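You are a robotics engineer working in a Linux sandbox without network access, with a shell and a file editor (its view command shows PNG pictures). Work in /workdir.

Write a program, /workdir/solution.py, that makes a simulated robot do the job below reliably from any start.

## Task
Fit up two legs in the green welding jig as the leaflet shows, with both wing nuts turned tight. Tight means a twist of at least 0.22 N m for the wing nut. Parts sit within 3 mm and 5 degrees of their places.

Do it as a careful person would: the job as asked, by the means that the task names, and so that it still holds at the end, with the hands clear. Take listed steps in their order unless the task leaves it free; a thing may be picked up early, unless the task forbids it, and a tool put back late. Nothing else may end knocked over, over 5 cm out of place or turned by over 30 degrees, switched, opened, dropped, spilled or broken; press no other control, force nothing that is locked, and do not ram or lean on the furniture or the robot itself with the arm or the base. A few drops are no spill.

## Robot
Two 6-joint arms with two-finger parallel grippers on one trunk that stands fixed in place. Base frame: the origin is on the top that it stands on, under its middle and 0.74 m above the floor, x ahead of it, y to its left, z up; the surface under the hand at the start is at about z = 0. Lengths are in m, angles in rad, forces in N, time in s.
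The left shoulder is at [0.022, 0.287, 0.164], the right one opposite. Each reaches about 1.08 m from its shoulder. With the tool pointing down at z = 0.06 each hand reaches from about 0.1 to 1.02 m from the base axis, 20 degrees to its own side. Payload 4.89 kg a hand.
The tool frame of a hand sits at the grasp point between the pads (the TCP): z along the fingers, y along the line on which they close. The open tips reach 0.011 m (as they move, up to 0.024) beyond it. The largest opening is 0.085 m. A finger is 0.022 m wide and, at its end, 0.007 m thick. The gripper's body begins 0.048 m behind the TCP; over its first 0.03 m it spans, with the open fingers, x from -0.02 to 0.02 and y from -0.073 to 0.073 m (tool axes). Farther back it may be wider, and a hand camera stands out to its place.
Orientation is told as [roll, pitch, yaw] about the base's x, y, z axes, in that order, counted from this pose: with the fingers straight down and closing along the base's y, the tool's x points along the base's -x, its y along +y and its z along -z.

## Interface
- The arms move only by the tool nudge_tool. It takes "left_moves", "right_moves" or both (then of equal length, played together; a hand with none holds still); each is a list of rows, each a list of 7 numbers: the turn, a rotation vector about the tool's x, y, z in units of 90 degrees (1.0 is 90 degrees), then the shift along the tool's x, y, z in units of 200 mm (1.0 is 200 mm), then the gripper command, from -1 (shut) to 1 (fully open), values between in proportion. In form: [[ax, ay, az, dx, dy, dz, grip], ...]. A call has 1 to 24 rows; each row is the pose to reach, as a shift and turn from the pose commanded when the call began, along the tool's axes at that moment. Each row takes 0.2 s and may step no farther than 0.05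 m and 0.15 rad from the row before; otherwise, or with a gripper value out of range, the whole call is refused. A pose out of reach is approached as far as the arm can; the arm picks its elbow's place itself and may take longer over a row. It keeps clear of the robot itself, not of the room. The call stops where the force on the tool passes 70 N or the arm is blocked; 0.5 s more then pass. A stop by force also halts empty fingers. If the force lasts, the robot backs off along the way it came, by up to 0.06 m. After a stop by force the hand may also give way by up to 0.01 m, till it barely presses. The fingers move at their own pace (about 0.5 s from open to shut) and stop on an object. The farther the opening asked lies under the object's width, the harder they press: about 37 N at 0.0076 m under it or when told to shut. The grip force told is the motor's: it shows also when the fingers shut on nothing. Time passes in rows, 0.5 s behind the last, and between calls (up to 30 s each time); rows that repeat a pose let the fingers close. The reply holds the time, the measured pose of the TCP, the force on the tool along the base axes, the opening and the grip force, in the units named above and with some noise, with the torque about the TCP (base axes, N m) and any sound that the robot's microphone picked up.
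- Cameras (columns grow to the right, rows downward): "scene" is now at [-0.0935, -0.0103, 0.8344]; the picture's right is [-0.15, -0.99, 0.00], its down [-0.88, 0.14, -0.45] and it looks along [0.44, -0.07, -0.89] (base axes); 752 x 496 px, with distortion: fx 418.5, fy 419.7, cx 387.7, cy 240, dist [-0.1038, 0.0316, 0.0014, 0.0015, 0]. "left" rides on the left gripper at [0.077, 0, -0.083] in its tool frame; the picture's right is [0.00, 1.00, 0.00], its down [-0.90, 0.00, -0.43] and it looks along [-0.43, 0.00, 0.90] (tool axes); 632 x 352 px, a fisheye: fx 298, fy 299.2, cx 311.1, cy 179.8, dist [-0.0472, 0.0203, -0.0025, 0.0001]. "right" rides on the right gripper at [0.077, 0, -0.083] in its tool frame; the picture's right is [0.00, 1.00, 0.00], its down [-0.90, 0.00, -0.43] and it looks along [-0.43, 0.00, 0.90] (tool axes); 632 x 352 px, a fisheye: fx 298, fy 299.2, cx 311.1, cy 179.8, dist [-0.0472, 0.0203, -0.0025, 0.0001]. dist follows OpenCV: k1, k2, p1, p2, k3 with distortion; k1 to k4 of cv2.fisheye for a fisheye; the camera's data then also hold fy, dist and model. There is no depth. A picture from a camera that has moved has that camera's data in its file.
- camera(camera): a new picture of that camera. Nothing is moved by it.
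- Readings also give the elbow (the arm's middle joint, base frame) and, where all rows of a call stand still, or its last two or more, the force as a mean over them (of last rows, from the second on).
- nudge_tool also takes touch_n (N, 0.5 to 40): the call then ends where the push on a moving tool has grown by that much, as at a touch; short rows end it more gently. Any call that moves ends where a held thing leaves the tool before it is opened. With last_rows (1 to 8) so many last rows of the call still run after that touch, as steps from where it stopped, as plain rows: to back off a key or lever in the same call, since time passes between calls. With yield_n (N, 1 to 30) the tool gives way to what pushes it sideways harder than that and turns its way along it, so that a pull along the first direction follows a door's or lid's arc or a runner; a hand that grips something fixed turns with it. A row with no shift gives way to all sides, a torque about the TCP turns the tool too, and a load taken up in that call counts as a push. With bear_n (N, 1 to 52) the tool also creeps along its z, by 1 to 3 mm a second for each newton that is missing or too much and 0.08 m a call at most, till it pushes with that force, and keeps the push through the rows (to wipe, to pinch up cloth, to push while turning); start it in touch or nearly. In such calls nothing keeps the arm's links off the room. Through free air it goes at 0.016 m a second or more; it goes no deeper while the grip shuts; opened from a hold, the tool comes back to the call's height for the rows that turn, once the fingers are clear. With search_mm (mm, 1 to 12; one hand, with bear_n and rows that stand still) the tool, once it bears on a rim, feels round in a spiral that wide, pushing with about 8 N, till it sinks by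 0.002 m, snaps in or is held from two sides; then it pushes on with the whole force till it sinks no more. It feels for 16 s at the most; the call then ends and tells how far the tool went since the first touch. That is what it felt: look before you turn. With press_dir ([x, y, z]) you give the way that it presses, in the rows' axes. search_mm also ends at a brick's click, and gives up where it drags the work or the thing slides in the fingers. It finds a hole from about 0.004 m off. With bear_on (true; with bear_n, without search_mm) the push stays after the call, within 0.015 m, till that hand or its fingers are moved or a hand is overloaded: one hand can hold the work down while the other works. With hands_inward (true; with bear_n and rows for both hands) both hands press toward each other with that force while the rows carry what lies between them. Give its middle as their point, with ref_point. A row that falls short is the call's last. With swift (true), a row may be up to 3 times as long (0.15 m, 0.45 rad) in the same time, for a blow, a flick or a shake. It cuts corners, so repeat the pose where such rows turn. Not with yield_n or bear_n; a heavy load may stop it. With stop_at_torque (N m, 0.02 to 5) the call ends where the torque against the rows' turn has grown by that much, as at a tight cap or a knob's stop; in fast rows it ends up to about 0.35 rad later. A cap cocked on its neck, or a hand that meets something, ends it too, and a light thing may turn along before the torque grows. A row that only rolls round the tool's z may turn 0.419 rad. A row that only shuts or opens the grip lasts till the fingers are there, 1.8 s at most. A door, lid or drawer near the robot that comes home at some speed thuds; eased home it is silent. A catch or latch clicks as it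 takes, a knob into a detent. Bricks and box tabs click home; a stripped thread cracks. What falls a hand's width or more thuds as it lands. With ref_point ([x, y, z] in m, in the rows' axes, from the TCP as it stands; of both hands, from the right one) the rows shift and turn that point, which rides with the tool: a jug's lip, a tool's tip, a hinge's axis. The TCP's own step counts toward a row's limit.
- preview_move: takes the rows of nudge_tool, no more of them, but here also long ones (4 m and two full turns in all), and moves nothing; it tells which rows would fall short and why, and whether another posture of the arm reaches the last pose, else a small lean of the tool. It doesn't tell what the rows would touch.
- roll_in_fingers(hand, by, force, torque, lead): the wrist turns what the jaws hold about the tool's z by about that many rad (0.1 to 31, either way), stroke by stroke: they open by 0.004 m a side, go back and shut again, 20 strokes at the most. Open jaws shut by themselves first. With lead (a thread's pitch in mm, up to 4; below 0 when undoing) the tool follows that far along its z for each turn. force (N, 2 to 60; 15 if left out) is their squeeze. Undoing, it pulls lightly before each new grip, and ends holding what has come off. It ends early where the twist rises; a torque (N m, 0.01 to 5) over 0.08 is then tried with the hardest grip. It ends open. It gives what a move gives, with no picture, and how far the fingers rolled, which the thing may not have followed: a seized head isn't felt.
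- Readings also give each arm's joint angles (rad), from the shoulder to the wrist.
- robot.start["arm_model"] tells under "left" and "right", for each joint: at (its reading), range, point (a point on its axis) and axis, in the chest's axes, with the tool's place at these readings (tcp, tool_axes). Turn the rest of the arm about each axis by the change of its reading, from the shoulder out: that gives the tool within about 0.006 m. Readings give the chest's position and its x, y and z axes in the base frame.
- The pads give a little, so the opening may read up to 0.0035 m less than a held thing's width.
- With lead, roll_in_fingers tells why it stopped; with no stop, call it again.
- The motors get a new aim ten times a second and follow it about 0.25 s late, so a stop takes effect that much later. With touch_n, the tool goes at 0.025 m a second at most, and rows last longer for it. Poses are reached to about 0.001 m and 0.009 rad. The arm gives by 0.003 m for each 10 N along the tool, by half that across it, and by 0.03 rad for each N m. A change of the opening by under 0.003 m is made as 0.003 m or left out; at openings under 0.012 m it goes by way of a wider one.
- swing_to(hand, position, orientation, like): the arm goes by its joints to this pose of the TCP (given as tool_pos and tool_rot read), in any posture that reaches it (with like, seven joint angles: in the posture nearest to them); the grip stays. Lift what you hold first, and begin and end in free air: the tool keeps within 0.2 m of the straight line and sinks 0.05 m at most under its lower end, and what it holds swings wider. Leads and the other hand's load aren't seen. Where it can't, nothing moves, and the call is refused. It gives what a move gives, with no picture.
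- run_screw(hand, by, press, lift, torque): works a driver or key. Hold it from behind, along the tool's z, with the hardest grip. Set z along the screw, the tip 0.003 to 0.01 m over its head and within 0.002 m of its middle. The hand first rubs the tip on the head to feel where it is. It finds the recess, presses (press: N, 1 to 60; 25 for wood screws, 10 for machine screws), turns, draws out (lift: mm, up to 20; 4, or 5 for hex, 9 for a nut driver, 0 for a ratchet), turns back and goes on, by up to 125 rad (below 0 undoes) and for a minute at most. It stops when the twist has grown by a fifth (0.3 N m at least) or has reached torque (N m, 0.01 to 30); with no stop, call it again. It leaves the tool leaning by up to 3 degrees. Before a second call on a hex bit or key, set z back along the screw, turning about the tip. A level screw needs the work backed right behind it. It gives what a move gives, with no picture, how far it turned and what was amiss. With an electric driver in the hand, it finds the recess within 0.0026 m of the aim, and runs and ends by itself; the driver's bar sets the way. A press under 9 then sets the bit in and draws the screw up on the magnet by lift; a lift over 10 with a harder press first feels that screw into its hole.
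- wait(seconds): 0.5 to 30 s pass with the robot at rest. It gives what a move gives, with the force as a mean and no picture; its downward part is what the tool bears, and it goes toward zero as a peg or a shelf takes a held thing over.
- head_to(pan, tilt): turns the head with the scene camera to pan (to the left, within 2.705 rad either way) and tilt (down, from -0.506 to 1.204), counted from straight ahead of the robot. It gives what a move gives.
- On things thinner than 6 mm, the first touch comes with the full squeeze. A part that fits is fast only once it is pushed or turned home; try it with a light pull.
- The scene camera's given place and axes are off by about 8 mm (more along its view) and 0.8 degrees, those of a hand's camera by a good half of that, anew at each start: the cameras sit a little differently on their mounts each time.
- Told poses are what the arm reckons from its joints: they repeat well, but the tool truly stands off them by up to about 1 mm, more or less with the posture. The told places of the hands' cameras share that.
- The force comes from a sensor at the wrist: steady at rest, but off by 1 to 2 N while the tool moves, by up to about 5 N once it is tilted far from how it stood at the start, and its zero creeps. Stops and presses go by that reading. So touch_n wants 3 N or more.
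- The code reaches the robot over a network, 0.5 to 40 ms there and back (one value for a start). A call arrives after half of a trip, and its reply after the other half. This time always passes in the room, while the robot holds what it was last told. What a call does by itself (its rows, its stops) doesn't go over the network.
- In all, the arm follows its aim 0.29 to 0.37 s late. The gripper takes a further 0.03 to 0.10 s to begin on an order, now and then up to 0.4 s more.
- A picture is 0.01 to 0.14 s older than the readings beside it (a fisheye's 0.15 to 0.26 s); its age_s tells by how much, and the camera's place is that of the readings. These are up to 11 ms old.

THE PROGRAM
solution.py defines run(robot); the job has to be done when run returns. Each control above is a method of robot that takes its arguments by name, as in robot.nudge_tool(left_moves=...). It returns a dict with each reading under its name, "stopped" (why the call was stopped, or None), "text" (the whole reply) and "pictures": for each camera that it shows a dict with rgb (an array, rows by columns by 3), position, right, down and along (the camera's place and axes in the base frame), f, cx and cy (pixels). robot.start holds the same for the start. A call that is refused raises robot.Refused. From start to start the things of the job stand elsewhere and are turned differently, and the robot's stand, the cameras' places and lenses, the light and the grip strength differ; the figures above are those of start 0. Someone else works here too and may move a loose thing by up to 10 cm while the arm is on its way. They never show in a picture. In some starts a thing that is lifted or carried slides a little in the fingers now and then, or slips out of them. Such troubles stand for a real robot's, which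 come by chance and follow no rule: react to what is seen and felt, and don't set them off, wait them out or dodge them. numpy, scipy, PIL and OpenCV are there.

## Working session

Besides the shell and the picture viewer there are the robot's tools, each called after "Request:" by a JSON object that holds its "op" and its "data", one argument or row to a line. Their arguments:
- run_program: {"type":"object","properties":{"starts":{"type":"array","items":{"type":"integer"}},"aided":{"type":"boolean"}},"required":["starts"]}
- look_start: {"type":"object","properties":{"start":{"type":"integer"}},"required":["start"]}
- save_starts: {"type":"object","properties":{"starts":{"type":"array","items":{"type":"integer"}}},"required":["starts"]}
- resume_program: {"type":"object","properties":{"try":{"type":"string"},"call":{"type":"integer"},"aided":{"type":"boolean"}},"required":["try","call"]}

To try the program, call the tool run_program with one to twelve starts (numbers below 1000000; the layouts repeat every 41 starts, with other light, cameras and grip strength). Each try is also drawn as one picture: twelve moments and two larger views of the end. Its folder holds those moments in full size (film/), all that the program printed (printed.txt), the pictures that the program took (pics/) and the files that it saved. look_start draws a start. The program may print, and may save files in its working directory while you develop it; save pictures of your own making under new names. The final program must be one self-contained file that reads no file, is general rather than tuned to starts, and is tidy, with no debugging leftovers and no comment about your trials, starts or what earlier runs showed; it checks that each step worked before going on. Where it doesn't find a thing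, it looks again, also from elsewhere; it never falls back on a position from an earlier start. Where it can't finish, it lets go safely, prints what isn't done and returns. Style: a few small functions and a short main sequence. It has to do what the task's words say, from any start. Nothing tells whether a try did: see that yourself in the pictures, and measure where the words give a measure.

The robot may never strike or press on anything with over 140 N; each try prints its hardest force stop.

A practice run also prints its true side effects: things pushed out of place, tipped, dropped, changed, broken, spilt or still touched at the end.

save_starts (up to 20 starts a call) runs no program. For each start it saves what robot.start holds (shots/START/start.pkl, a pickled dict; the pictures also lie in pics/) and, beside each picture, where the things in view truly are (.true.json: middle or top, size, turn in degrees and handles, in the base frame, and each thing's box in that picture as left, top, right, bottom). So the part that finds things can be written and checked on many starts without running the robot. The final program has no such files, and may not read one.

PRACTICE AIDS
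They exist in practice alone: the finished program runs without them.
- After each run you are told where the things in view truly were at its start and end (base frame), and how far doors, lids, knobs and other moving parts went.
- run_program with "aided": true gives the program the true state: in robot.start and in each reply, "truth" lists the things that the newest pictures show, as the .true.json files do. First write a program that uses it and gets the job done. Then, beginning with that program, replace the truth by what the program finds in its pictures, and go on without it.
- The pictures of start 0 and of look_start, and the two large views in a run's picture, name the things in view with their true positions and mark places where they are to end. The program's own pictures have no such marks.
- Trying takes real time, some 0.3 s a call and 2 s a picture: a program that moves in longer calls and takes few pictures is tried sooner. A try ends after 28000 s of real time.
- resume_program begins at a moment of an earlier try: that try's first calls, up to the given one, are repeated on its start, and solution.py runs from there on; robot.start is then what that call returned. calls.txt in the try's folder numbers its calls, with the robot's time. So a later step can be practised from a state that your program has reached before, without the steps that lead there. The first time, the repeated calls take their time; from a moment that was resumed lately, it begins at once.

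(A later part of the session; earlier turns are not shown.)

```bash
cd /workdir && wc -l src/*.py dev/*.py && cat src/a_geo.py src/b_vis.py
```

```text
   54 src/a_geo.py
  161 src/b_vis.py
  148 src/c_arm.py
  130 src/d_model.py
  158 src/e_cell.py
  133 src/f_plan.py
  248 src/g_act.py
   23 dev/base.py
   47 dev/e1.py
   25 dev/e2.py
   11 dev/e3.py
   24 dev/e4.py
    7 dev/e5.py
   36 dev/hook.py
 1205 total
"""Fit up two legs in the welding jig: plates, short bars, bridges, wing nuts, long bars."""
import contextlib
import functools
import itertools
from dataclasses import dataclass, replace

import cv2
import numpy as np
from numpy import pi
from numpy.linalg import inv, norm
from scipy.ndimage import map_coordinates
from scipy.optimize import least_squares
from scipy.spatial.distance import cdist
from scipy.spatial.transform import Rotation

MM = 0.001


class Trouble(Exception):
    """A step did not work out."""


# ---------------------------------------------------------------- poses (4 x 4 matrices)

def pose(x=0.0, y=0.0, z=0.0, rx=0.0, ry=0.0, rz=0.0):
    """A shift, and a turn given as a rotation vector."""
    T = np.eye(4)
    T[:3, :3], T[:3, 3] = Rotation.from_rotvec([rx, ry, rz]).as_matrix(), (x, y, z)
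    return T


def vector(T):
    """The six numbers that pose() would make T from."""
    return np.r_[T[:3, 3], Rotation.from_matrix(T[:3, :3]).as_rotvec()]


def apply(T, points):
    return np.asarray(points) @ T[:3, :3].T + T[:3, 3]


def heading(T):
    """Which way the frame's y axis points, as a turn about the vertical."""
    return np.arctan2(-T[0, 1], T[1, 1])


def apart(A, B):
    return norm(A[:2, 3] - B[:2, 3])


def raised(T, height):
    return pose(z=height) @ T


DOWN = pose(ry=pi)


# ---------------------------------------------------------------- pictures

GREY, GREEN, RED, WARM, ANY = range(5)
ANY_MIX = np.array([1, 0.4, 0.5], np.float32)


class View:
    """A picture with its camera. `error` is how the camera truly sits on its mount; `balls` hide what is behind."""

    def __init__(self, picture, error=np.eye(4), balls=np.zeros((0, 4))):
        self.told = pose(*picture["position"])
        axes = np.transpose([picture["right"], picture["down"], picture["along"]])
        self.told[:3, :3] = Rotation.from_matrix(axes).as_matrix()
        self.pose, self.lens = self.told @ error, picture
        r, g, b = cv2.split(cv2.GaussianBlur(picture["rgb"].astype(np.float32), (0, 0), 0.7))
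        light = cv2.GaussianBlur((r + g + b) / 3, (0, 0), 20) + 20
        self.layers = np.array([(r + g + b) / 3, 2 * g - r - b, r - g, r - b]) / light
        self.clear = np.ones(r.shape, np.uint8)
        if picture["model"] == "fisheye":
            self.clear = cv2.circle(self.clear * 0, (round(picture["cx"]), round(picture["cy"])), 305, 1, -1)
        centres = apply(inv(self.pose), balls[:, :3])
        for spot, size in zip(self.pixels(centres), picture["f"] * balls[:, 3] / norm(centres, axis=1)):
            cv2.circle(self.clear, (round(spot[0]), round(spot[1])), round(size) + 3, 0, -1)
        self.clear[:3] = self.clear[-3:] = self.clear[:, :3] = self.clear[:, -3:] = 0

    def pixels(self, points):
        """Columns and rows of points that are given in the camera's frame."""
        x, y, z = np.moveaxis(points, -1, 0)
        k = self.lens["dist"]
        if self.lens["model"] == "fisheye":
            r = np.hypot(x, y) + 1e-9
            angle = np.minimum(np.arctan2(r, z), 1.4)
            scale = angle * np.polyval([*k[3::-1], 1], angle ** 2) / r
            u, v = x * scale, y * scale
        else:
            x, y = x / z, y / z
            r2 = x * x + y * y
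            scale = np.polyval([k[4], k[1], k[0], 1], r2)
            u = x * scale + 2 * k[2] * x * y + k[3] * (r2 + 2 * x * x)
            v = y * scale + 2 * k[3] * x * y + k[2] * (r2 + 2 * y * y)
        return np.stack([u * self.lens["f"] + self.lens["cx"], v * self.lens["fy"] + self.lens["cy"]], -1)

    def shows(self, pixels):
        column, row = np.moveaxis(np.clip(pixels, 0, np.array(self.clear.shape[::-1]) - 1).astype(int), -1, 0)
        return self.clear[row, column] > 0

    def slopes(self, layer, xs, ys, height):
        """The edges of a layer as seen from above, for things at this height, and how well each spot is seen."""
        x, y = np.meshgrid(xs, ys, indexing="ij")
        points = apply(inv(self.pose), np.stack([x, y, np.full_like(x, height)], -1))
        pixels = self.pixels(points).astype(np.float32)
        flats = [cv2.remap(image, pixels, None, cv2.INTER_LINEAR)
                 for image in (self.layers[:3] * ANY_MIX[:, None, None] if layer == ANY else self.layers[[layer]])]
        slope = np.array([cv2.Sobel(flat, -1, 0, 1) + 1j * cv2.Sobel(flat, -1, 1, 0) for flat in flats]) / 8
        slope = (slope ** 2).sum(0) if layer == ANY else slope[0]
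        steep = (self.pose[2, 3] - height) / norm(points, axis=-1)
        return (slope / (abs(slope) + (0.001 if layer == ANY else 0.03)),
                cv2.erode(self.shows(pixels).astype(np.uint8), None) * steep ** 6)


def outline(corners, layer, facing=0, spacing=3.0, sign=1, closed=True):
    """Edge points along a flat polygon (mm), as rows: point, way along, way out, layer, sign, facing.

    The layer is higher inside the polygon (lower with sign -1); with ANY, all changes of colour count.
    With facing -1 a point counts only from a camera on the inner side of its edge.
    """
    corners, rows = np.array(corners, float), []
    normal = np.cross(corners, np.roll(corners, -1, 0)).sum(0)
    for a, b in list(zip(corners, np.roll(corners, -1, 0)))[:None if closed else -1]:
        along, count = (b - a) / norm(b - a), max(1, round(norm(b - a) / spacing) - 1)
        out = np.cross(along, normal / norm(normal))
        rows += [[*(a + (b - a) * (k + 1) / (count + 1)) * MM, *along, *out, layer, sign, facing] for k in range(count)]
    return np.array(rows)


def rectangle(x0, x1, y0, y1, z):
    return [(x0, y0, z), (x1, y0, z), (x1, y1, z), (x0, y1, z)]


def circle(radius, z, x=0, y=0):
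    return [(x + radius * np.cos(a), y + radius * np.sin(a), z) for a in np.arange(12) * pi / 6]


def moved(T, edges):
    return np.c_[apply(T, edges[:, :3]), edges[:, 3:6] @ T[:3, :3].T, edges[:, 6:9] @ T[:3, :3].T, edges[:, 9:]]


def nearby_edges(view, edges, reach):
    """For model edges in the camera's frame: where the picture's edges lie, their normals and strengths."""
    points = edges[:, :3]
    at = view.pixels(points)
    along = view.pixels(points + edges[:, 3:6] * 1e-4) - at
    along /= norm(along, axis=1, keepdims=True) + 1e-12
    out = along[:, ::-1] * (1, -1)
    out *= np.sign(((view.pixels(points + edges[:, 6:9] * 1e-4) - at) * out).sum(1))[:, None]
    steps = np.arange(-reach - 1, reach + 1.1, 0.25)
    spots = at[:, None, None] + along[:, None, None] * [[[-1]], [[0]], [[1]]] + out[:, None, None] * steps[:, None]
    profiles = np.array([map_coordinates(layer, [spots[..., 1], spots[..., 0]], order=1).mean(1)
                         for layer in view.layers])
    drops = profiles[..., :-6] - profiles[..., 6:]
    drops = np.array([*drops * edges[:, 10:11], norm(drops[:3] * ANY_MIX[:, None, None], axis=0)])
    drop = drops[edges[:, 9].astype(int), np.arange(len(edges))]
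    best = (drop * (1 - 0.5 * (steps[3:-3] / (reach + 1)) ** 2)).argmax(1)
    strength = drop[np.arange(len(edges)), best] * (best > 0) * (best < drop.shape[1] - 1)
    counts = view.shows(at) & (edges[:, 11] * (points * edges[:, 6:9]).sum(1) <= 0)
    return counts, at + out * steps[best + 3, None], out, np.clip(strength / 0.08 - 0.3, 0, 1) * counts


def fit_edges(views, edges, place, spread, reaches=(6, 3, 2)):
    """Find the numbers n, each within about `spread` of 0, for which place(n, view) lays a model
    on the pictures' edges. Returns them with the share of the model that the pictures bear out."""
    def misses(n, found):
        return [((view.pixels(apply(place(n * spread, view), edges[:, :3])) - at) * out).sum(1) * weight
                for view, (_, at, out, weight) in zip(views, found)]

    def cost(n, found):
        miss = np.concatenate(misses(n, found))
        return np.r_[miss / (1 + (miss / (0.2 * reach)) ** 2) ** 0.4, n]

    n = np.zeros(len(spread))
    for reach in reaches:
        found = [nearby_edges(view, moved(place(n * spread, view), edges), reach) for view in views]
        n = least_squares(cost, n, args=(found,), max_nfev=12).x
    good = sum((f[3] * (abs(miss) < f[3])).sum() for f, miss in zip(found, misses(n, found)))
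    return n * spread, good / max(sum(f[0].sum() for f in found), len(edges) / 3)


def refine(views, edges, T, spread, reaches=(6, 3, 2)):
    """Adjust the pose T of a model to the pictures, by about `spread` along and about its own axes."""
    n, support = fit_edges(views, edges, lambda n, v: inv(v.pose) @ T @ pose(*n), np.array(spread), reaches)
    return T @ pose(*n), support


@functools.lru_cache(150)
def seen_from_above(views, layer, height, grid):
    """The slopes that several pictures agree on."""
    seen = [view.slopes(layer, np.arange(*grid[0]), np.arange(*grid[1]), height) for view in views]
    mean = sum(slope * weight for slope, weight in seen) / (sum(weight for _, weight in seen) + 0.005)
    return np.array([mean.real, mean.imag], np.float32)


def detect(views, edges, turns, area, cell=2 * MM, most=6):
    """The best matches of a model that is shifted and turned over area (x0, x1, y0, y1): [(score, pose)]."""
    margin = int(np.hypot(edges[:, 0], edges[:, 1]).max() / cell) // 20 * 20 + 21
    grid = tuple((a - margin * cell, b + margin * cell, cell) for a, b in (area[:2], area[2:]))
    slopes = [seen_from_above(tuple(views), int(edge[9]), round(edge[2], 3), grid) for edge in edges]
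    rows, columns = np.array(slopes[0].shape[1:]) - 2 * margin
    scores = np.zeros((len(turns), rows, columns), np.float32)
    for score, turn in zip(scores, turns):
        turned = moved(pose(rz=turn), edges)
        out = np.exp(1j * np.arctan2(turned[:, 7], turned[:, 6]))
        weights = np.where(edges[:, 9] == ANY, out ** 2, -out * edges[:, 10]) / len(edges)
        for (i, j), slope, weight in zip(margin + np.round(turned[:, :2] / cell).astype(int), slopes, weights):
            cv2.scaleAdd(slope[0, i:i + rows, j:j + columns], weight.real, score, score)
            cv2.scaleAdd(slope[1, i:i + rows, j:j + columns], weight.imag, score, score)
    best = scores.max(0)
    peaks = np.argwhere((best == cv2.dilate(best, np.ones((11, 11)))) & (best > 0.2))
    return sorted(((best[i, j], pose(area[0] + i * cell, area[2] + j * cell, rz=turns[scores[:, i, j].argmax()]))
                   for i, j in peaks), key=lambda match: -match[0])[:most]
```

```bash
cd /workdir && cat src/c_arm.py src/d_model.py
```

```text
# ---------------------------------------------------------------- the arms

JOINT_LOW = np.array([-2.96, -1.65, 0.05, -1.15, 0.3, -3.06])
JOINT_HIGH = np.array([2.96, 1.95, 2.8, 4.76, 2.85, 3.06])
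MAX_GAP = 0.0853
EMPTY = np.zeros((0, 4))


def finger_reach(gap):
    """How far the finger tips stand beyond the TCP at this opening."""
    return np.sqrt(0.0575 ** 2 - (gap / 2 - 0.00565) ** 2) - 0.033


def rod(a, b, radius, count):
    """Balls (x, y, z, radius) in a row from a to b."""
    return np.c_[np.linspace(a, b, count), np.full(count, radius)]


def placed(T, balls):
    return np.c_[apply(T, balls[:, :3]), balls[:, 3]]


@functools.cache
def hand_balls(gap):
    """The gripper with its camera, in the tool frame."""
    tip, balls = finger_reach(gap), []
    for side in (1, -1):
        for out, back, wide, radius in ((3.5, 3.5, 7.5, 3.5), (6.5, 13, 5, 6.5), (6.5, 26, 5, 6.5),
                                        (8, 46, 11, 8), (22, 50, 8, 9)):
            y, z = side * (gap / 2 + out * MM), tip - back * MM
            balls.append(rod((-wide * MM, y, z), (wide * MM, y, z), radius * MM, 3))
        balls.append(rod((0, side * (gap / 2 + 0.026), tip - 0.062), (0, side * 0.053, -0.07), 0.018, 2))
    balls += [rod((0, -0.02, -0.07), (0, 0.02, -0.07), 0.025, 2), rod((0, 0, -0.115), (0, 0, -0.2), 0.042, 3),
              rod((-0.042, 0, -0.098), (0.08, 0, -0.096), 0.025, 4)]
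    return np.vstack(balls)


def posture(side, T):
    """Joint angles and link balls of an arm (side 1 is left, -1 right) with its tool at T."""
    base, up = np.array([0.06, 0.42, 0.164]), np.array([0, 0, 1.0])
    mirror = np.array([1, side, 1])
    x, z = T[:3, 0] * mirror, T[:3, 2] * mirror
    wrist = T[:3, 3] * mirror - 0.242 * z
    dx, dy, _ = wrist - base
    swing = np.arctan2(dy, dx) + np.arcsin(min(1, 0.134 / np.hypot(dx, dy)))
    ahead, across = np.array([np.cos(swing), np.sin(swing), 0]), np.array([-np.sin(swing), np.cos(swing), 0])
    neck = np.cross(z, across) / (norm(np.cross(z, across)) + 1e-9)
    knuckle = wrist - 0.1 * neck + 0.134 * across
    out, high = (knuckle - base) @ ahead, (knuckle - base) @ up
    bend = np.arccos(np.clip((out ** 2 + high ** 2 - 0.425 ** 2 - 0.392 ** 2) / (2 * 0.425 * 0.392), -1, 1))
    lean = np.arctan2(out, high) - np.arctan2(0.392 * np.sin(bend), 0.425 + 0.392 * np.cos(bend))
    joints = np.array([-swing, lean, bend, lean + bend - np.arctan2(-neck[2], neck @ ahead),
                       np.arccos(-z @ across), np.arctan2(x @ np.cross(z, neck), -x @ neck)])
    elbow = base + 0.425 * (np.sin(lean) * ahead + np.cos(lean) * up)
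    balls = np.vstack([rod(base - 0.14 * up, base + 0.06 * up, 0.092, 4),
                       rod(base - 0.07 * across, base - 0.145 * across, 0.083, 3),
                       rod(base - 0.138 * across, elbow - 0.138 * across, 0.058, 8), rod(elbow, knuckle, 0.052, 8),
                       rod(knuckle - 0.134 * across, wrist, 0.05, 2)])
    balls[:, 1] *= side
    return joints, balls


class Arm:
    """One arm: its readings, and straight moves of its tool."""

    def __init__(self, robot, name):
        self.robot, self.name, self.side = robot, name, 1 if name == "left" else -1
        self.opening, self.lens_error, self.jig, self.load = MAX_GAP, np.eye(4), None, EMPTY
        self.park, self.away = pose(0.42, 0.47 * self.side, 0.37) @ DOWN, True
        self.fixtures, self.blocked = None, []
        self.read(robot.start)
        self.aim = self.tool

    def read(self, reply):
        self.tool = pose(*reply[self.name + "_tool_pos"])
        self.tool[:3, :3] = Rotation.from_euler("xyz", reply[self.name + "_tool_rot"]).as_matrix() @ DOWN[:3, :3]
        self.gap, self.force = reply[self.name + "_finger_gap"], np.array(reply[self.name + "_force"])
        self.torque, self.stopped = np.array(reply[self.name + "_wrist_torque"]), reply["stopped"]

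    def nudge(self, steps, **options):
        """Play shifts and turns that count from the present aim."""
        grip = float(np.clip(2 * self.opening / MAX_GAP - 1, -1, 1))
        rows = [[*(step[3:] / (pi / 2)), *(step[:3] / 0.2), grip] for step in np.array(steps, float)]
        try:
            self.read(self.robot.nudge_tool(**{self.name + "_moves": rows}, **options))
        except self.robot.Refused as refusal:
            raise Trouble(f"a move was refused ({refusal})") from None
        self.aim = self.tool if self.stopped or "bear_n" in options else self.aim @ pose(*steps[-1])

    def follow(self, poses, **options):
        """Go through closely spaced poses; True if the last was reached."""
        while poses:
            steps = [vector(inv(self.aim) @ T) for T in poses[:24]]
            count = next((k for k, step in enumerate(steps) if norm(step[3:]) > 2.6), len(steps))
            self.nudge(steps[:count], **options)
            miss, poses = vector(inv(poses[count - 1]) @ self.tool), poses[count:]
            if self.stopped or norm(miss[:3]) > 4 * MM or norm(miss[3:]) > 0.04:
                self.aim = self.tool
                return False
            self.aim = self.aim @ pose(*miss * (0.3 if norm(miss[:3]) < 1.2 * MM else 0.8))
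        return True

    def move(self, goal, step=0.03, spin=0.12, **options):
        return self.follow(between(self.aim, goal, step, spin), **options)

    def stay(self, rows, **options):
        self.nudge(np.zeros((rows, 6)), **options)

    def grip(self, opening):
        self.opening = opening
        self.stay(2)
        if opening:
            self.aim, self.load = self.tool, EMPTY

    def rest(self, seconds=0.5):
        self.read(self.robot.wait(seconds=seconds))

    def look(self):
        self.rest()
        fingers = hand_balls(self.gap)
        return View(self.robot.camera(camera=self.name)["pictures"][self.name], self.lens_error,
                    placed(self.tool, fingers[fingers[:, 2] > -0.075]))


def between(A, B, step=0.03, spin=0.12):
    """Poses along the straight line from A to B, without A."""
    way = vector(inv(A) @ B)
    count = int(max(norm(way[:3]) / step, norm(way[3:]) / spin)) + 1
    return [A @ pose(*way * k / count) for k in range(1, count + 1)]


def swing(side, A, B):
    """Poses from A to B that take the wrist round the arm's base and keep the last joint within its range."""
    def polar(T):
        x, y, _ = T[:3, 3] - 0.242 * T[:3, 2] - (0.06, 0.42 * side, 0)
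        angle = np.arctan2(y, x)
        return np.array([np.hypot(x, y), angle, T[2, 3], posture(side, T)[0][5], *(pose(rz=-angle) @ T)[:3, 2]])

    a, b, poses = polar(A), polar(B), []
    count = int(max(norm(vector(inv(A) @ B)[:3]) / 0.036, (abs(b - a)[[1, 3]].sum() + norm((b - a)[4:])) / 0.13)) + 1
    for radius, angle, z, roll, *way in np.linspace(a, b, count + 1)[1:-1]:
        lean = Rotation.align_vectors([way], [(0, 0, -1)])[0].as_rotvec()
        T = pose(0.06, 0.42 * side, rz=angle) @ pose(radius, 0, 0, *lean) @ DOWN @ pose(z=0.242)
        T[2, 3] = z
        poses.append(T @ pose(rz=side * (posture(side, T)[0][5] - roll)))
    return [*poses, B]


# ---------------------------------------------------------------- the jig and its parts (figures in mm)

def box(x0, x1, y0, y1, z0, z1, turn=np.eye(4)):
    """A box as the pose of its middle and its half sizes."""
    low, high = np.array([x0, y0, z0]) * MM, np.array([x1, y1, z1]) * MM
    return turn @ pose(*(low + high) / 2), (high - low) / 2


def block(length, width, height):
    return box(-length / 2, length / 2, -width / 2, width / 2, 0, height)


def face(length, width, z, layer, spacing):
    return outline(rectangle(-length / 2, length / 2, -width / 2, width / 2, z), layer, spacing=spacing)


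def spot(x=0, y=0, z=0, degrees=0):
    return pose(x * MM, y * MM, z * MM, rz=np.radians(degrees))


def jig_edges():
    edges = [outline(rectangle(-77.3, 77.3, -154.8, 154.8, 12), GREEN, -1, 8)]
    for s in (1, -1):
        edges += [outline(rectangle(-13.5, 24.5, 58 * s, 96 * s, 24), RED, -1, 4),
                  outline(rectangle(-46, -25.2, 31.8 * s, 48.4 * s, 24), RED, 0, 5),
                  outline(rectangle(34.4, 51.1, 107.6 * s, 128.4 * s, 24), RED, 0, 5)]
    return np.vstack(edges)


def jig_boxes():
    boxes = [block(155, 310, 12)]
    for s in (1, -1):
        boxes += [box(x0, x1, *sorted((y0 * s, y1 * s)), 0, top) for x0, x1, y0, y1, top in (
            (33, 58, 24, 50, 54), (-52, -25, 25, 55, 32), (28, 58, 107, 135, 32), (-14, 25, 58, 96, 24),
            (-29, -15, 97, 111, 30), (1, 10, 72, 82, 57), (22, 52, 30, 61, 29))]
    return boxes


def wing_edges():
    wing = [(8, 3), (16, 6), (20, 15), (18.6, 21.5), (15.5, 23.3), (12.5, 22), (7.5, 12)]
    return np.vstack([outline([(-1.6, s * r, h) for r, h in wing], GREY, 0, 2, closed=False) for s in (1, -1)])


def nut_top_edges():
    return np.vstack([outline(circle(8, 11), GREY), outline(circle(4.2, 11), GREY, sign=-1),
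                      *(outline(rectangle(-2, 2, 10 * s, 20 * s, 18), GREY, spacing=2) for s in (1, -1))])


@dataclass(eq=False)
class Rest:
    """A way of lying: the pose over a spot on the table, the edges that then show, the equal turns
    in a full one, and how unsure a first sighting is along and about the thing's own axes."""
    pose: np.ndarray
    edges: np.ndarray
    turns: int
    play: tuple = (0.002, 0.002, 0.0001, 0.001, 0.001, 0.06)

    def perched(self, T=np.eye(4)):
        """The same side up, but raised and tipped by T, on a ground of any colour."""
        edges = self.edges.copy()
        edges[:, 9] = ANY
        return Rest(T @ self.pose, edges, 1, (0.002, 0.002, 0.002, 0.05, 0.05, 0.05))


@dataclass(eq=False)
class Grip:
    """The point to pinch with y along the closing line, the width there, and how far the tips go beyond it."""
    frame: np.ndarray
    width: float
    bite: float
    places: bool = True


@dataclass(eq=False)
class Kind:
    """A thing's frame is at the middle of its underside as it stands in the jig, and so is its first rest."""
    name: str
    count: int
    boxes: list
    rests: list
    grips: tuple = ()


@dataclass(eq=False)
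class Thing:
    kind: Kind
    rest: Rest
    pose: np.ndarray
    lost: bool = False
    tight: bool = False

    @property
    def top(self):
        return apply(self.pose, self.rest.edges[:, :3].mean(0))


UPRIGHT, LYING = np.eye(4), pose(ry=pi / 2)
JIG = Kind("jig", 1, jig_boxes(), [Rest(UPRIGHT, jig_edges(), 1)])
LEAFLET = Kind("leaflet", 1, [box(0, 60, -212, 212, 0, 300, pose(ry=0.47)), box(110, 200, -212, 212, 0, 220)],
               [Rest(UPRIGHT, outline([(50, 210, 98), (0, 210, 0), (0, -210, 0), (50, -210, 98)], GREY, 0, 16,
                                      closed=False), 1)])
STAND = Kind("plate stand", 1, [block(150, 60, 8), block(110, 20, 23)], [])
BLOCK = Kind("post block", 1, [block(120, 56, 28)], [Rest(UPRIGHT, face(120, 56, 28, WARM, 6), 2)])
PLATE = Kind("fixing plate", 2, [block(56, 56, 3)],
             [Rest(spot(z=z), face(56, 56, 3, GREY, 5), 4) for z in (0, 18)],
             tuple(Grip(spot(z=1.5, degrees=turn), 56 * MM, 8 * MM) for turn in (0, 90)))
SHORT_BAR = Kind("short bar", 4, [block(77, 16, 16)], [Rest(UPRIGHT, face(77, 16, 16, GREY, 4), 2)],
                 (*(Grip(spot(x, z=8), 16 * MM, 3.5 * MM, x == 0) for x in (0, 22, -22)),
                  Grip(spot(z=8, degrees=90), 77 * MM, 5 * MM, False)))
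BRIDGE = Kind("clamp bridge", 2, [block(120, 22, 20)], [Rest(UPRIGHT, face(120, 22, 20, RED, 5), 2)],
              tuple(Grip(spot(x, z=16.5), 22 * MM, 4.5 * MM, x == 0) for x in (0, 22, -22, 42, -42)))
NUT = Kind("wing nut", 2, [block(17, 17, 12), box(-3, 3, -20, 20, 3, 23.5)],
           [Rest(UPRIGHT, nut_top_edges(), 2),
            Rest(spot(-12, z=8.4) @ LYING, wing_edges(), 1, (0.0001, 0.002, 0.002, 0.08, 0.005, 0.1))],
           (Grip(spot(z=7, degrees=90), 16.8 * MM, 4 * MM), Grip(spot(z=15), 40 * MM, 6 * MM, False),
            Grip(spot(-6.9, z=5.6) @ pose(rx=pi / 2), 11.2 * MM, 1.6 * MM, False),
            *(Grip(spot(y=-3.2 * s, z=11.8) @ pose(rx=-0.7 * s), 35.5 * MM, 6 * MM, False) for s in (1, -1))))
LONG_BAR = Kind("long bar", 2, [block(16, 16, 120)],
                [*(Rest(spot(z=z), face(16, 16, 120, GREY, 2.5), 4) for z in (0, 5)),
                 Rest(spot(-60, z=8) @ LYING, moved(spot(z=60) @ inv(LYING), face(120, 16, 8, GREY, 4)), 2,
                      (0.0001, 0.002, 0.002, 0.03, 0.001, 0.001))],
                tuple(Grip(spot(z=106, degrees=turn), 16 * MM, 12 * MM) for turn in (0, 90)))

STEPS = [*((PLATE, spot(5.5, 77 * s, 24)) for s in (1, -1)),
         *((SHORT_BAR, place) for s in (1, -1) for place in (spot(-6.7, 40 * s, 24), spot(42.5, 89.2 * s, 24, 90))),
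         *((BRIDGE, spot(5.5, 77 * s, 27.7, 45 * s)) for s in (1, -1)),
         *((NUT, spot(5.5, 77 * s, 47.7)) for s in (1, -1)),
         *((LONG_BAR, spot(42.5, 40 * s, 24)) for s in (1, -1))]
```

```bash
cd /workdir && cat src/e_cell.py src/f_plan.py
```

```text
# ---------------------------------------------------------------- what is where, and ways through it

MAST = np.vstack([rod((0, 0, 0.02), (0.04, 0, 0.07), 0.058, 2), rod((0, 0, 0.1), (-0.15, 0, 0.75), 0.035, 14)])
OVERVIEWS = [(0.42, 0.3, 0.33, 0), (0.36, 0.3, 0.3, -2.2), (0.3, 0.05, 0.3, -1.57), (0.3, 0, 0.3, 0),
             (0.36, 0.2, 0.3, 1.57), (0.33, 0.15, 0.3, 2.2)]
JIG_VIEWS = [(0, 0.03, 0.18, 1.57), (0, 0, 0.12, 0), (0, -0.03, 0.18, -1.57)]
TABLE = (0, 0.62, -0.62, 0.62)


def ball_gap(a, b):
    return (cdist(a[:, :3], b[:, :3]) - a[:, 3:] - b[:, 3]).min()


class Room:
    """The things on the table as obstacles."""

    def __init__(self, things):
        boxes = [(inv(thing.pose @ T), half) for thing in things for T, half in thing.kind.boxes]
        self.frames = np.reshape([frame for frame, _ in boxes], (-1, 4, 4))
        self.halves = np.reshape([half for _, half in boxes], (-1, 3))

    def gap(self, balls):
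        local = balls[:, :3] @ self.frames[:, :3, :3].transpose(0, 2, 1) + self.frames[:, None, :3, 3]
        return (norm(np.maximum(abs(local) - self.halves[:, None], 0), axis=2) - balls[:, 3]).min(initial=1)


def clearance(arm, T, gap, room, load=EMPTY, margin=0.0, slack=0.1):
    """The room to spare round an arm with its tool at T, beyond the least that it needs; below 0 it doesn't fit."""
    joints, links = posture(arm.side, T)
    if (joints < JOINT_LOW + slack).any() or (joints > JOINT_HIGH - slack).any():
        return -1
    hand = hand_balls(round(gap, 3))
    hand = placed(T, np.vstack([hand + np.outer(np.clip(-hand[:, 2] * 0.06, 0.0015, 0.006), (0, 0, 0, 1)), load]))
    moving = np.vstack([hand, links[7:] + (0, 0, 0, 0.012)])
    bulky = moving[moving[:, 3] > 0.015]
    from_robot = min(ball_gap(moving, arm.fixtures), ball_gap(np.vstack([hand, links[-2:]]), links[:15]))
    return min(room.gap(moving) - margin, (bulky[:, 2] - bulky[:, 3]).min(), 0.4 * from_robot)


class Cell:
    """The robot and what it knows of the table."""

    def __init__(self, robot):
        self.robot, self.things, self.fitted = robot, [], []
        self.held, self.doubt, self.dice = None, 0.0, np.random.default_rng(0)
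        self.arms = [Arm(robot, "left"), Arm(robot, "right")]
        for arm, other in itertools.permutations(self.arms):
            arm.fixtures = np.vstack([MAST, posture(other.side, other.park)[1], placed(other.park, hand_balls(0))])

    def room(self, *but):
        return Room([thing for thing in self.things + self.fitted if thing not in but and not thing.lost])

    def route(self, arm, A, B, *but):
        """Up, over and down from A to B, no higher than is needed; None if there is no clear way."""
        def clear(poses, margin):
            return all(clearance(arm, T, arm.opening, room, arm.load, margin, 0) > 0 for T in poses)

        def climb(T, height):
            ways = ((0, 0, 1), T[:3, 2] / T[2, 2], (0.6, 0, 1), (2, 0, 1))
            tops = (pose(*np.multiply(way, max(height - T[2, 3], 0))) @ T for way in ways)
            return next((top for top in tops if clear([top], 0.018) and clear(between(T, top), 0)), None)

        room, (low, high) = self.room(*but), sorted((A[2, 3], B[2, 3]))
        for height in np.r_[np.arange(high, 0.45, 0.03), np.arange(high - 0.04, low - 0.04, -0.04)]:
            up, down = climb(A, height), climb(B, height)
            if up is not None and down is not None and clear(over := swing(arm.side, up, down), 0.018):
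                return [up, *over, B]
        return None

    def travel(self, arm, goal, *but):
        for other in self.arms:
            if other is not arm and other.away and goal is not arm.park:
                self.travel(other, other.park)
        arm.away, way = True, self.route(arm, arm.aim, goal, *but)
        if not way and arm.move(raised(arm.aim, 0.05), step=0.01, touch_n=15):
            way = self.route(arm, arm.aim, goal, *but)
        if not way or not arm.follow([T for A, B in zip([arm.aim, *way], way) for T in between(A, B, 0.045, 0.145)]):
            raise Trouble(arm.stopped or f"the {arm.name} arm did not get through")
        arm.away = goal is not arm.park

    def view_from(self, arm, goal):
        self.travel(arm, goal)
        return arm.look()

    def overviews(self, arm):
        arm.opening, views = 0, []
        for x, y, z, turn in OVERVIEWS:
            dx, dy = self.dice.uniform(-1, 1, 2) * min(self.doubt, 0.08)
            with contextlib.suppress(Trouble):
                views.append(self.view_from(arm, pose(x + dx, y * arm.side + dy, z, rz=turn * arm.side) @ DOWN))
        return views

    def calibrate(self, arm, views):
        """Find where the jig is by this arm's reckoning, and how its camera sits."""
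        edges = JIG.rests[0].edges
        found = [match for view in views
                 for match in detect([view], edges[::2], np.arange(-0.7, 0.71, 0.05), (0.15, 0.5, -0.3, 0.3), 4 * MM)]
        if not found:
            raise Trouble("the jig was not found")
        jig = max(found, key=lambda match: match[0])[1]
        views += [self.view_from(arm, jig @ pose(x, y * arm.side, z, rz=turn * arm.side) @ DOWN)
                  for x, y, z, turn in JIG_VIEWS]
        n, support = fit_edges(views, edges, lambda n, v: inv(v.told @ pose(*n[:6])) @ jig @ pose(n[6], n[7], rz=n[8]),
                               np.array([0.006] * 3 + [0.015] * 3 + [0.01, 0.01, 0.03]), (16, 8, 4, 2, 2))
        dbg('CAL', arm.name, max(m[0] for m in found), support, n * 1000)
        if support < 0.7:
            raise Trouble("the jig was not seen clearly")
        arm.lens_error, arm.jig = pose(*n[:6]), jig @ pose(n[6], n[7], rz=n[8])
        for view in views:
            view.pose = view.told @ arm.lens_error

    def survey(self):
        """Look over the whole table with both hands and note where the things are that are not accounted for."""
        views = []
        for arm in self.arms:
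            mine = self.overviews(arm)
            if arm.jig is None:
                self.calibrate(arm, mine)
            views += mine
        self.things = [thing for thing in self.things if thing.kind not in (JIG, LEAFLET, BLOCK)]
        self.things.append(Thing(JIG, None, self.arms[0].jig))
        for kind in (LEAFLET, BLOCK, PLATE, LONG_BAR, BRIDGE, SHORT_BAR, NUT):
            self.note(views, kind, kind.rests, TABLE, {LEAFLET: 0.45, BLOCK: 0.55}.get(kind, 0.7))
        plates = [thing.pose[:2, 3] for thing in self.things if thing.rest is PLATE.rests[1]]
        if len(plates) == 2 and not any(thing.kind is STAND for thing in self.things):
            x, y = plates[1] - plates[0]
            self.things.append(Thing(STAND, None, pose(*sum(plates) / 2, rz=np.arctan2(y, x))))

    def note(self, views, kind, rests, area, least, cell=2 * MM):
        """Add the missing things of a kind that the pictures show well enough in one of these rests."""
        known = [thing for thing in self.things + self.fitted if thing.kind is kind and not thing.lost]
        if len(known) == kind.count:
            return
        for merit, thing in find(views, kind, rests, area, cell):
            x, y, _ = apply(inv(self.arms[0].jig), thing.top)
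            under_jig = thing.rest in kind.rests and abs(x) < 0.075 and abs(y) < 0.15
            new = all(norm(thing.top - other.top) > 0.013 for other in known)
            dbg('FOUND', kind.name, thing.rest in kind.rests and kind.rests.index(thing.rest), round(merit, 2), thing.top, new and not under_jig)
            if merit > least and new and not under_jig and len(known) < kind.count:
                known.append(thing)
                self.things.append(thing)
        if len(known) == kind.count:
            self.things = [thing for thing in self.things if not (thing.kind is kind and thing.lost)]


def find(views, kind, rests, area, cell):
    """What looks like a thing of this kind, the surest first: [(merit, thing)]."""
    matches = [(score, rest, T) for rest in rests for score, T in
               detect(views, moved(rest.pose, rest.edges), np.arange(0, 2 * pi / rest.turns, 0.1), area, cell)]
    tried, found = [], []
    for score, rest, T in sorted(matches, key=lambda match: -match[0]):
        if len(tried) < 16 and sum(apart(T, other) < 0.015 for other in tried) < 3:
            tried.append(T)
            T, support = refine(views, rest.edges, T @ rest.pose, rest.play)
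            found.append(((score + support) / 2, Thing(kind, rest, T)))
    return sorted(found, key=lambda item: -item[0])


# ---------------------------------------------------------------- choosing a grasp

TILTS = np.radians([0, 15, -15, 30, -30, 45, -45, 55, -55, 35, -35])
ELBOW_ROOM = 0.012


@dataclass(eq=False)
class Move:
    """An arm takes a thing, with the tool at `hold` in the thing's frame, and puts it at `goal`."""
    cost: float
    arm: Arm
    thing: Thing
    grip: Grip
    lean: np.ndarray
    hold: np.ndarray
    goal: np.ndarray
    rest: Rest = None


def opening(grip):
    return min(grip.width + ELBOW_ROOM, MAX_GAP)


def hover(T):
    return raised(T, 0.03) @ pose(z=-0.04)


def outer_balls(kind, hold):
    """Small balls all over a held thing, in the tool frame."""
    return np.vstack([placed(inv(hold) @ T, np.array(list(itertools.product(
        *(np.linspace(-h, h, int(h / 0.012) + 2) for h in half), [2 * MM])))) for T, half in kind.boxes])


def grasp(thing, grip, lean, goal):
    """The hold that bites deepest and keeps the finger tips off the table at both ends of a move; and its bite."""
    frame = thing.pose @ grip.frame
    tips, slope = pose(*frame[:3, 3], rz=heading(frame)), frame[2, 1]
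    tips = raised(tips, -abs(slope) * grip.width / 2) if thing.kind is NUT else tips @ pose(rx=np.arcsin(slope))
    tips = inv(thing.pose) @ tips @ lean
    shifts = np.array([0, 2, -2, 4, -4, 6, -6, 8, -8]) * MM
    bites = np.full(len(shifts), grip.bite)
    for x, y, z, height in ((T @ tips)[2] for T in (thing.pose, goal)):
        corner = 0.011 * abs(x) + (grip.width / 2 + 0.007) * abs(y)
        bites = np.minimum(bites, (height - min(1.2 * MM, height / 4) + shifts * x - corner) / max(-z, 0.1))
    best = np.minimum(bites, 0.011 - abs(shifts)).argmax()
    return tips @ pose(shifts[best], 0, bites[best] - finger_reach(grip.width)), bites[best]


def strain(arm, T, gap, room):
    """What it costs to have the tool there: it grows with lean, reach and tightness; infinite if it doesn't fit."""
    spare = clearance(arm, T, gap, room)
    if spare < 0 or T[2, 2] > -0.55 or clearance(arm, hover(T), gap, room) < 0:
        return np.inf
    failed = sum(apart(T, other) < 0.02 and norm(vector(inv(T) @ other)[3:]) < 0.1 for other in arm.blocked)
    return 1 + T[2, 2] + 0.7 * apart(T, pose(0.06, 0.42 * arm.side)) ** 3 + 1.5 * np.exp(-spare / 0.004) + failed


def moves(cell, thing, goals, in_jig):
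    """All ways of taking the thing to one of the goals, the easiest first."""
    around, found = cell.room(thing), []
    there = Room([other for other in cell.things if other is not thing and other.kind is not JIG]) if in_jig else around
    for arm, grip, tilt, flip in itertools.product(cell.arms, thing.kind.grips, TILTS[:1 if in_jig else None], (0, pi)):
        lean = pose(ry=tilt) @ DOWN @ pose(rz=flip)
        if abs((thing.pose @ grip.frame)[2, 1]) > 0.5 or (in_jig and not grip.places):
            continue
        if strain(arm, thing.pose @ grasp(thing, grip, lean, thing.pose)[0], opening(grip), around) == np.inf:
            continue
        for extra, goal in goals:
            hold, bite = grasp(thing, grip, lean, goal)
            start, end = thing.pose @ hold, goal @ hold
            if bite < 0.8 * MM or abs(end[2, 1]) > 0.3 or end[2, 2] > (-0.995 if in_jig else -0.55):
                continue
            cost = extra + strain(arm, start, opening(grip), around) + strain(arm, end, opening(grip), there)
            if cost < np.inf and not (in_jig and thing.kind is NUT and not can_turn(arm, end, there)):
                cost += 0.1 * thing.kind.grips.index(grip) + np.exp(-bite / MM)
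                found.append(Move(cost, arm, thing, grip, lean, hold, goal))
    return sorted(found, key=lambda move: move.cost + cell.doubt * cell.dice.random())


def can_turn(arm, T, room):
    """Whether the tool has room for a half turn clockwise from T."""
    return all(clearance(arm, T @ pose(rz=turn), 0.055, room) > 0.005 for turn in np.linspace(0, pi, 19))


def free_spots(cell, thing, stance):
    """Goals (extra cost, pose) on bare table for a thing that is to rest in this stance."""
    room, spots = cell.room(thing), []
    need = max(half.max() for _, half in thing.kind.boxes) + 0.02
    for x, y in itertools.product(np.arange(0.12, 0.58, 0.02), np.arange(-0.54, 0.55, 0.02)):
        ball = np.array([[x, y, 0.01, need]])
        spare = min(room.gap(ball), *(ball_gap(ball, arm.fixtures) - 0.08 for arm in cell.arms))
        if spare > 0:
            spots.append((0.3 * apart(pose(x, y), thing.pose) + 0.5 * np.exp(-spare / 0.03), pose(x, y)))
    chosen = []
    for cost, T in sorted(spots, key=lambda item: item[0]):
        if len(chosen) < 8 and all(apart(T, other) > 0.1 for _, other in chosen):
            chosen.append((cost, T))
    return [(cost, T @ pose(rz=turn) @ stance) for cost, T in chosen for turn in np.arange(8) * pi / 4]


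def ways(cell, thing, place, rests):
    """Moves that start the thing on its way into the jig, with a stop on the table in each of these rests."""
    if not rests:
        turns = 12 if thing.kind is NUT else thing.kind.rests[0].turns
        yield from moves(cell, thing, [(0, cell.arms[0].jig @ place @ pose(rz=2 * pi * k / turns))
                                       for k in range(turns)], True)
        return
    start, tried = thing.pose, []
    for move in moves(cell, thing, free_spots(cell, thing, rests[0].pose), False):
        if not any(move.goal is goal for goal in tried):
            tried.append(move.goal)
            thing.pose = move.goal
            onward = next(ways(cell, thing, place, rests[1:]), None)
            thing.pose = start
            if onward:
                yield replace(move, cost=move.cost + onward.cost, rest=rests[0])


def next_move(cell, things, place):
    """The easiest next move for one of the things; it has a rest if it ends on the table."""
    found = []
    for stops in range(3):
        for thing in things:
            if stops < 2 or thing.rest.pose[2, 2] < 0.5:
                found += itertools.islice(ways(cell, thing, place, [thing.rest, thing.kind.rests[0]][2 - stops:]), 4)
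        if found and min(move.cost for move in found) < 1.0 + 0.6 * stops:
            break
    for move in sorted(found, key=lambda move: move.cost + cell.doubt * cell.dice.random()):
        if cell.route(move.arm, move.arm.park, hover(move.thing.pose @ move.hold)):
            return move
    raise Trouble("no way to take it was found")
```

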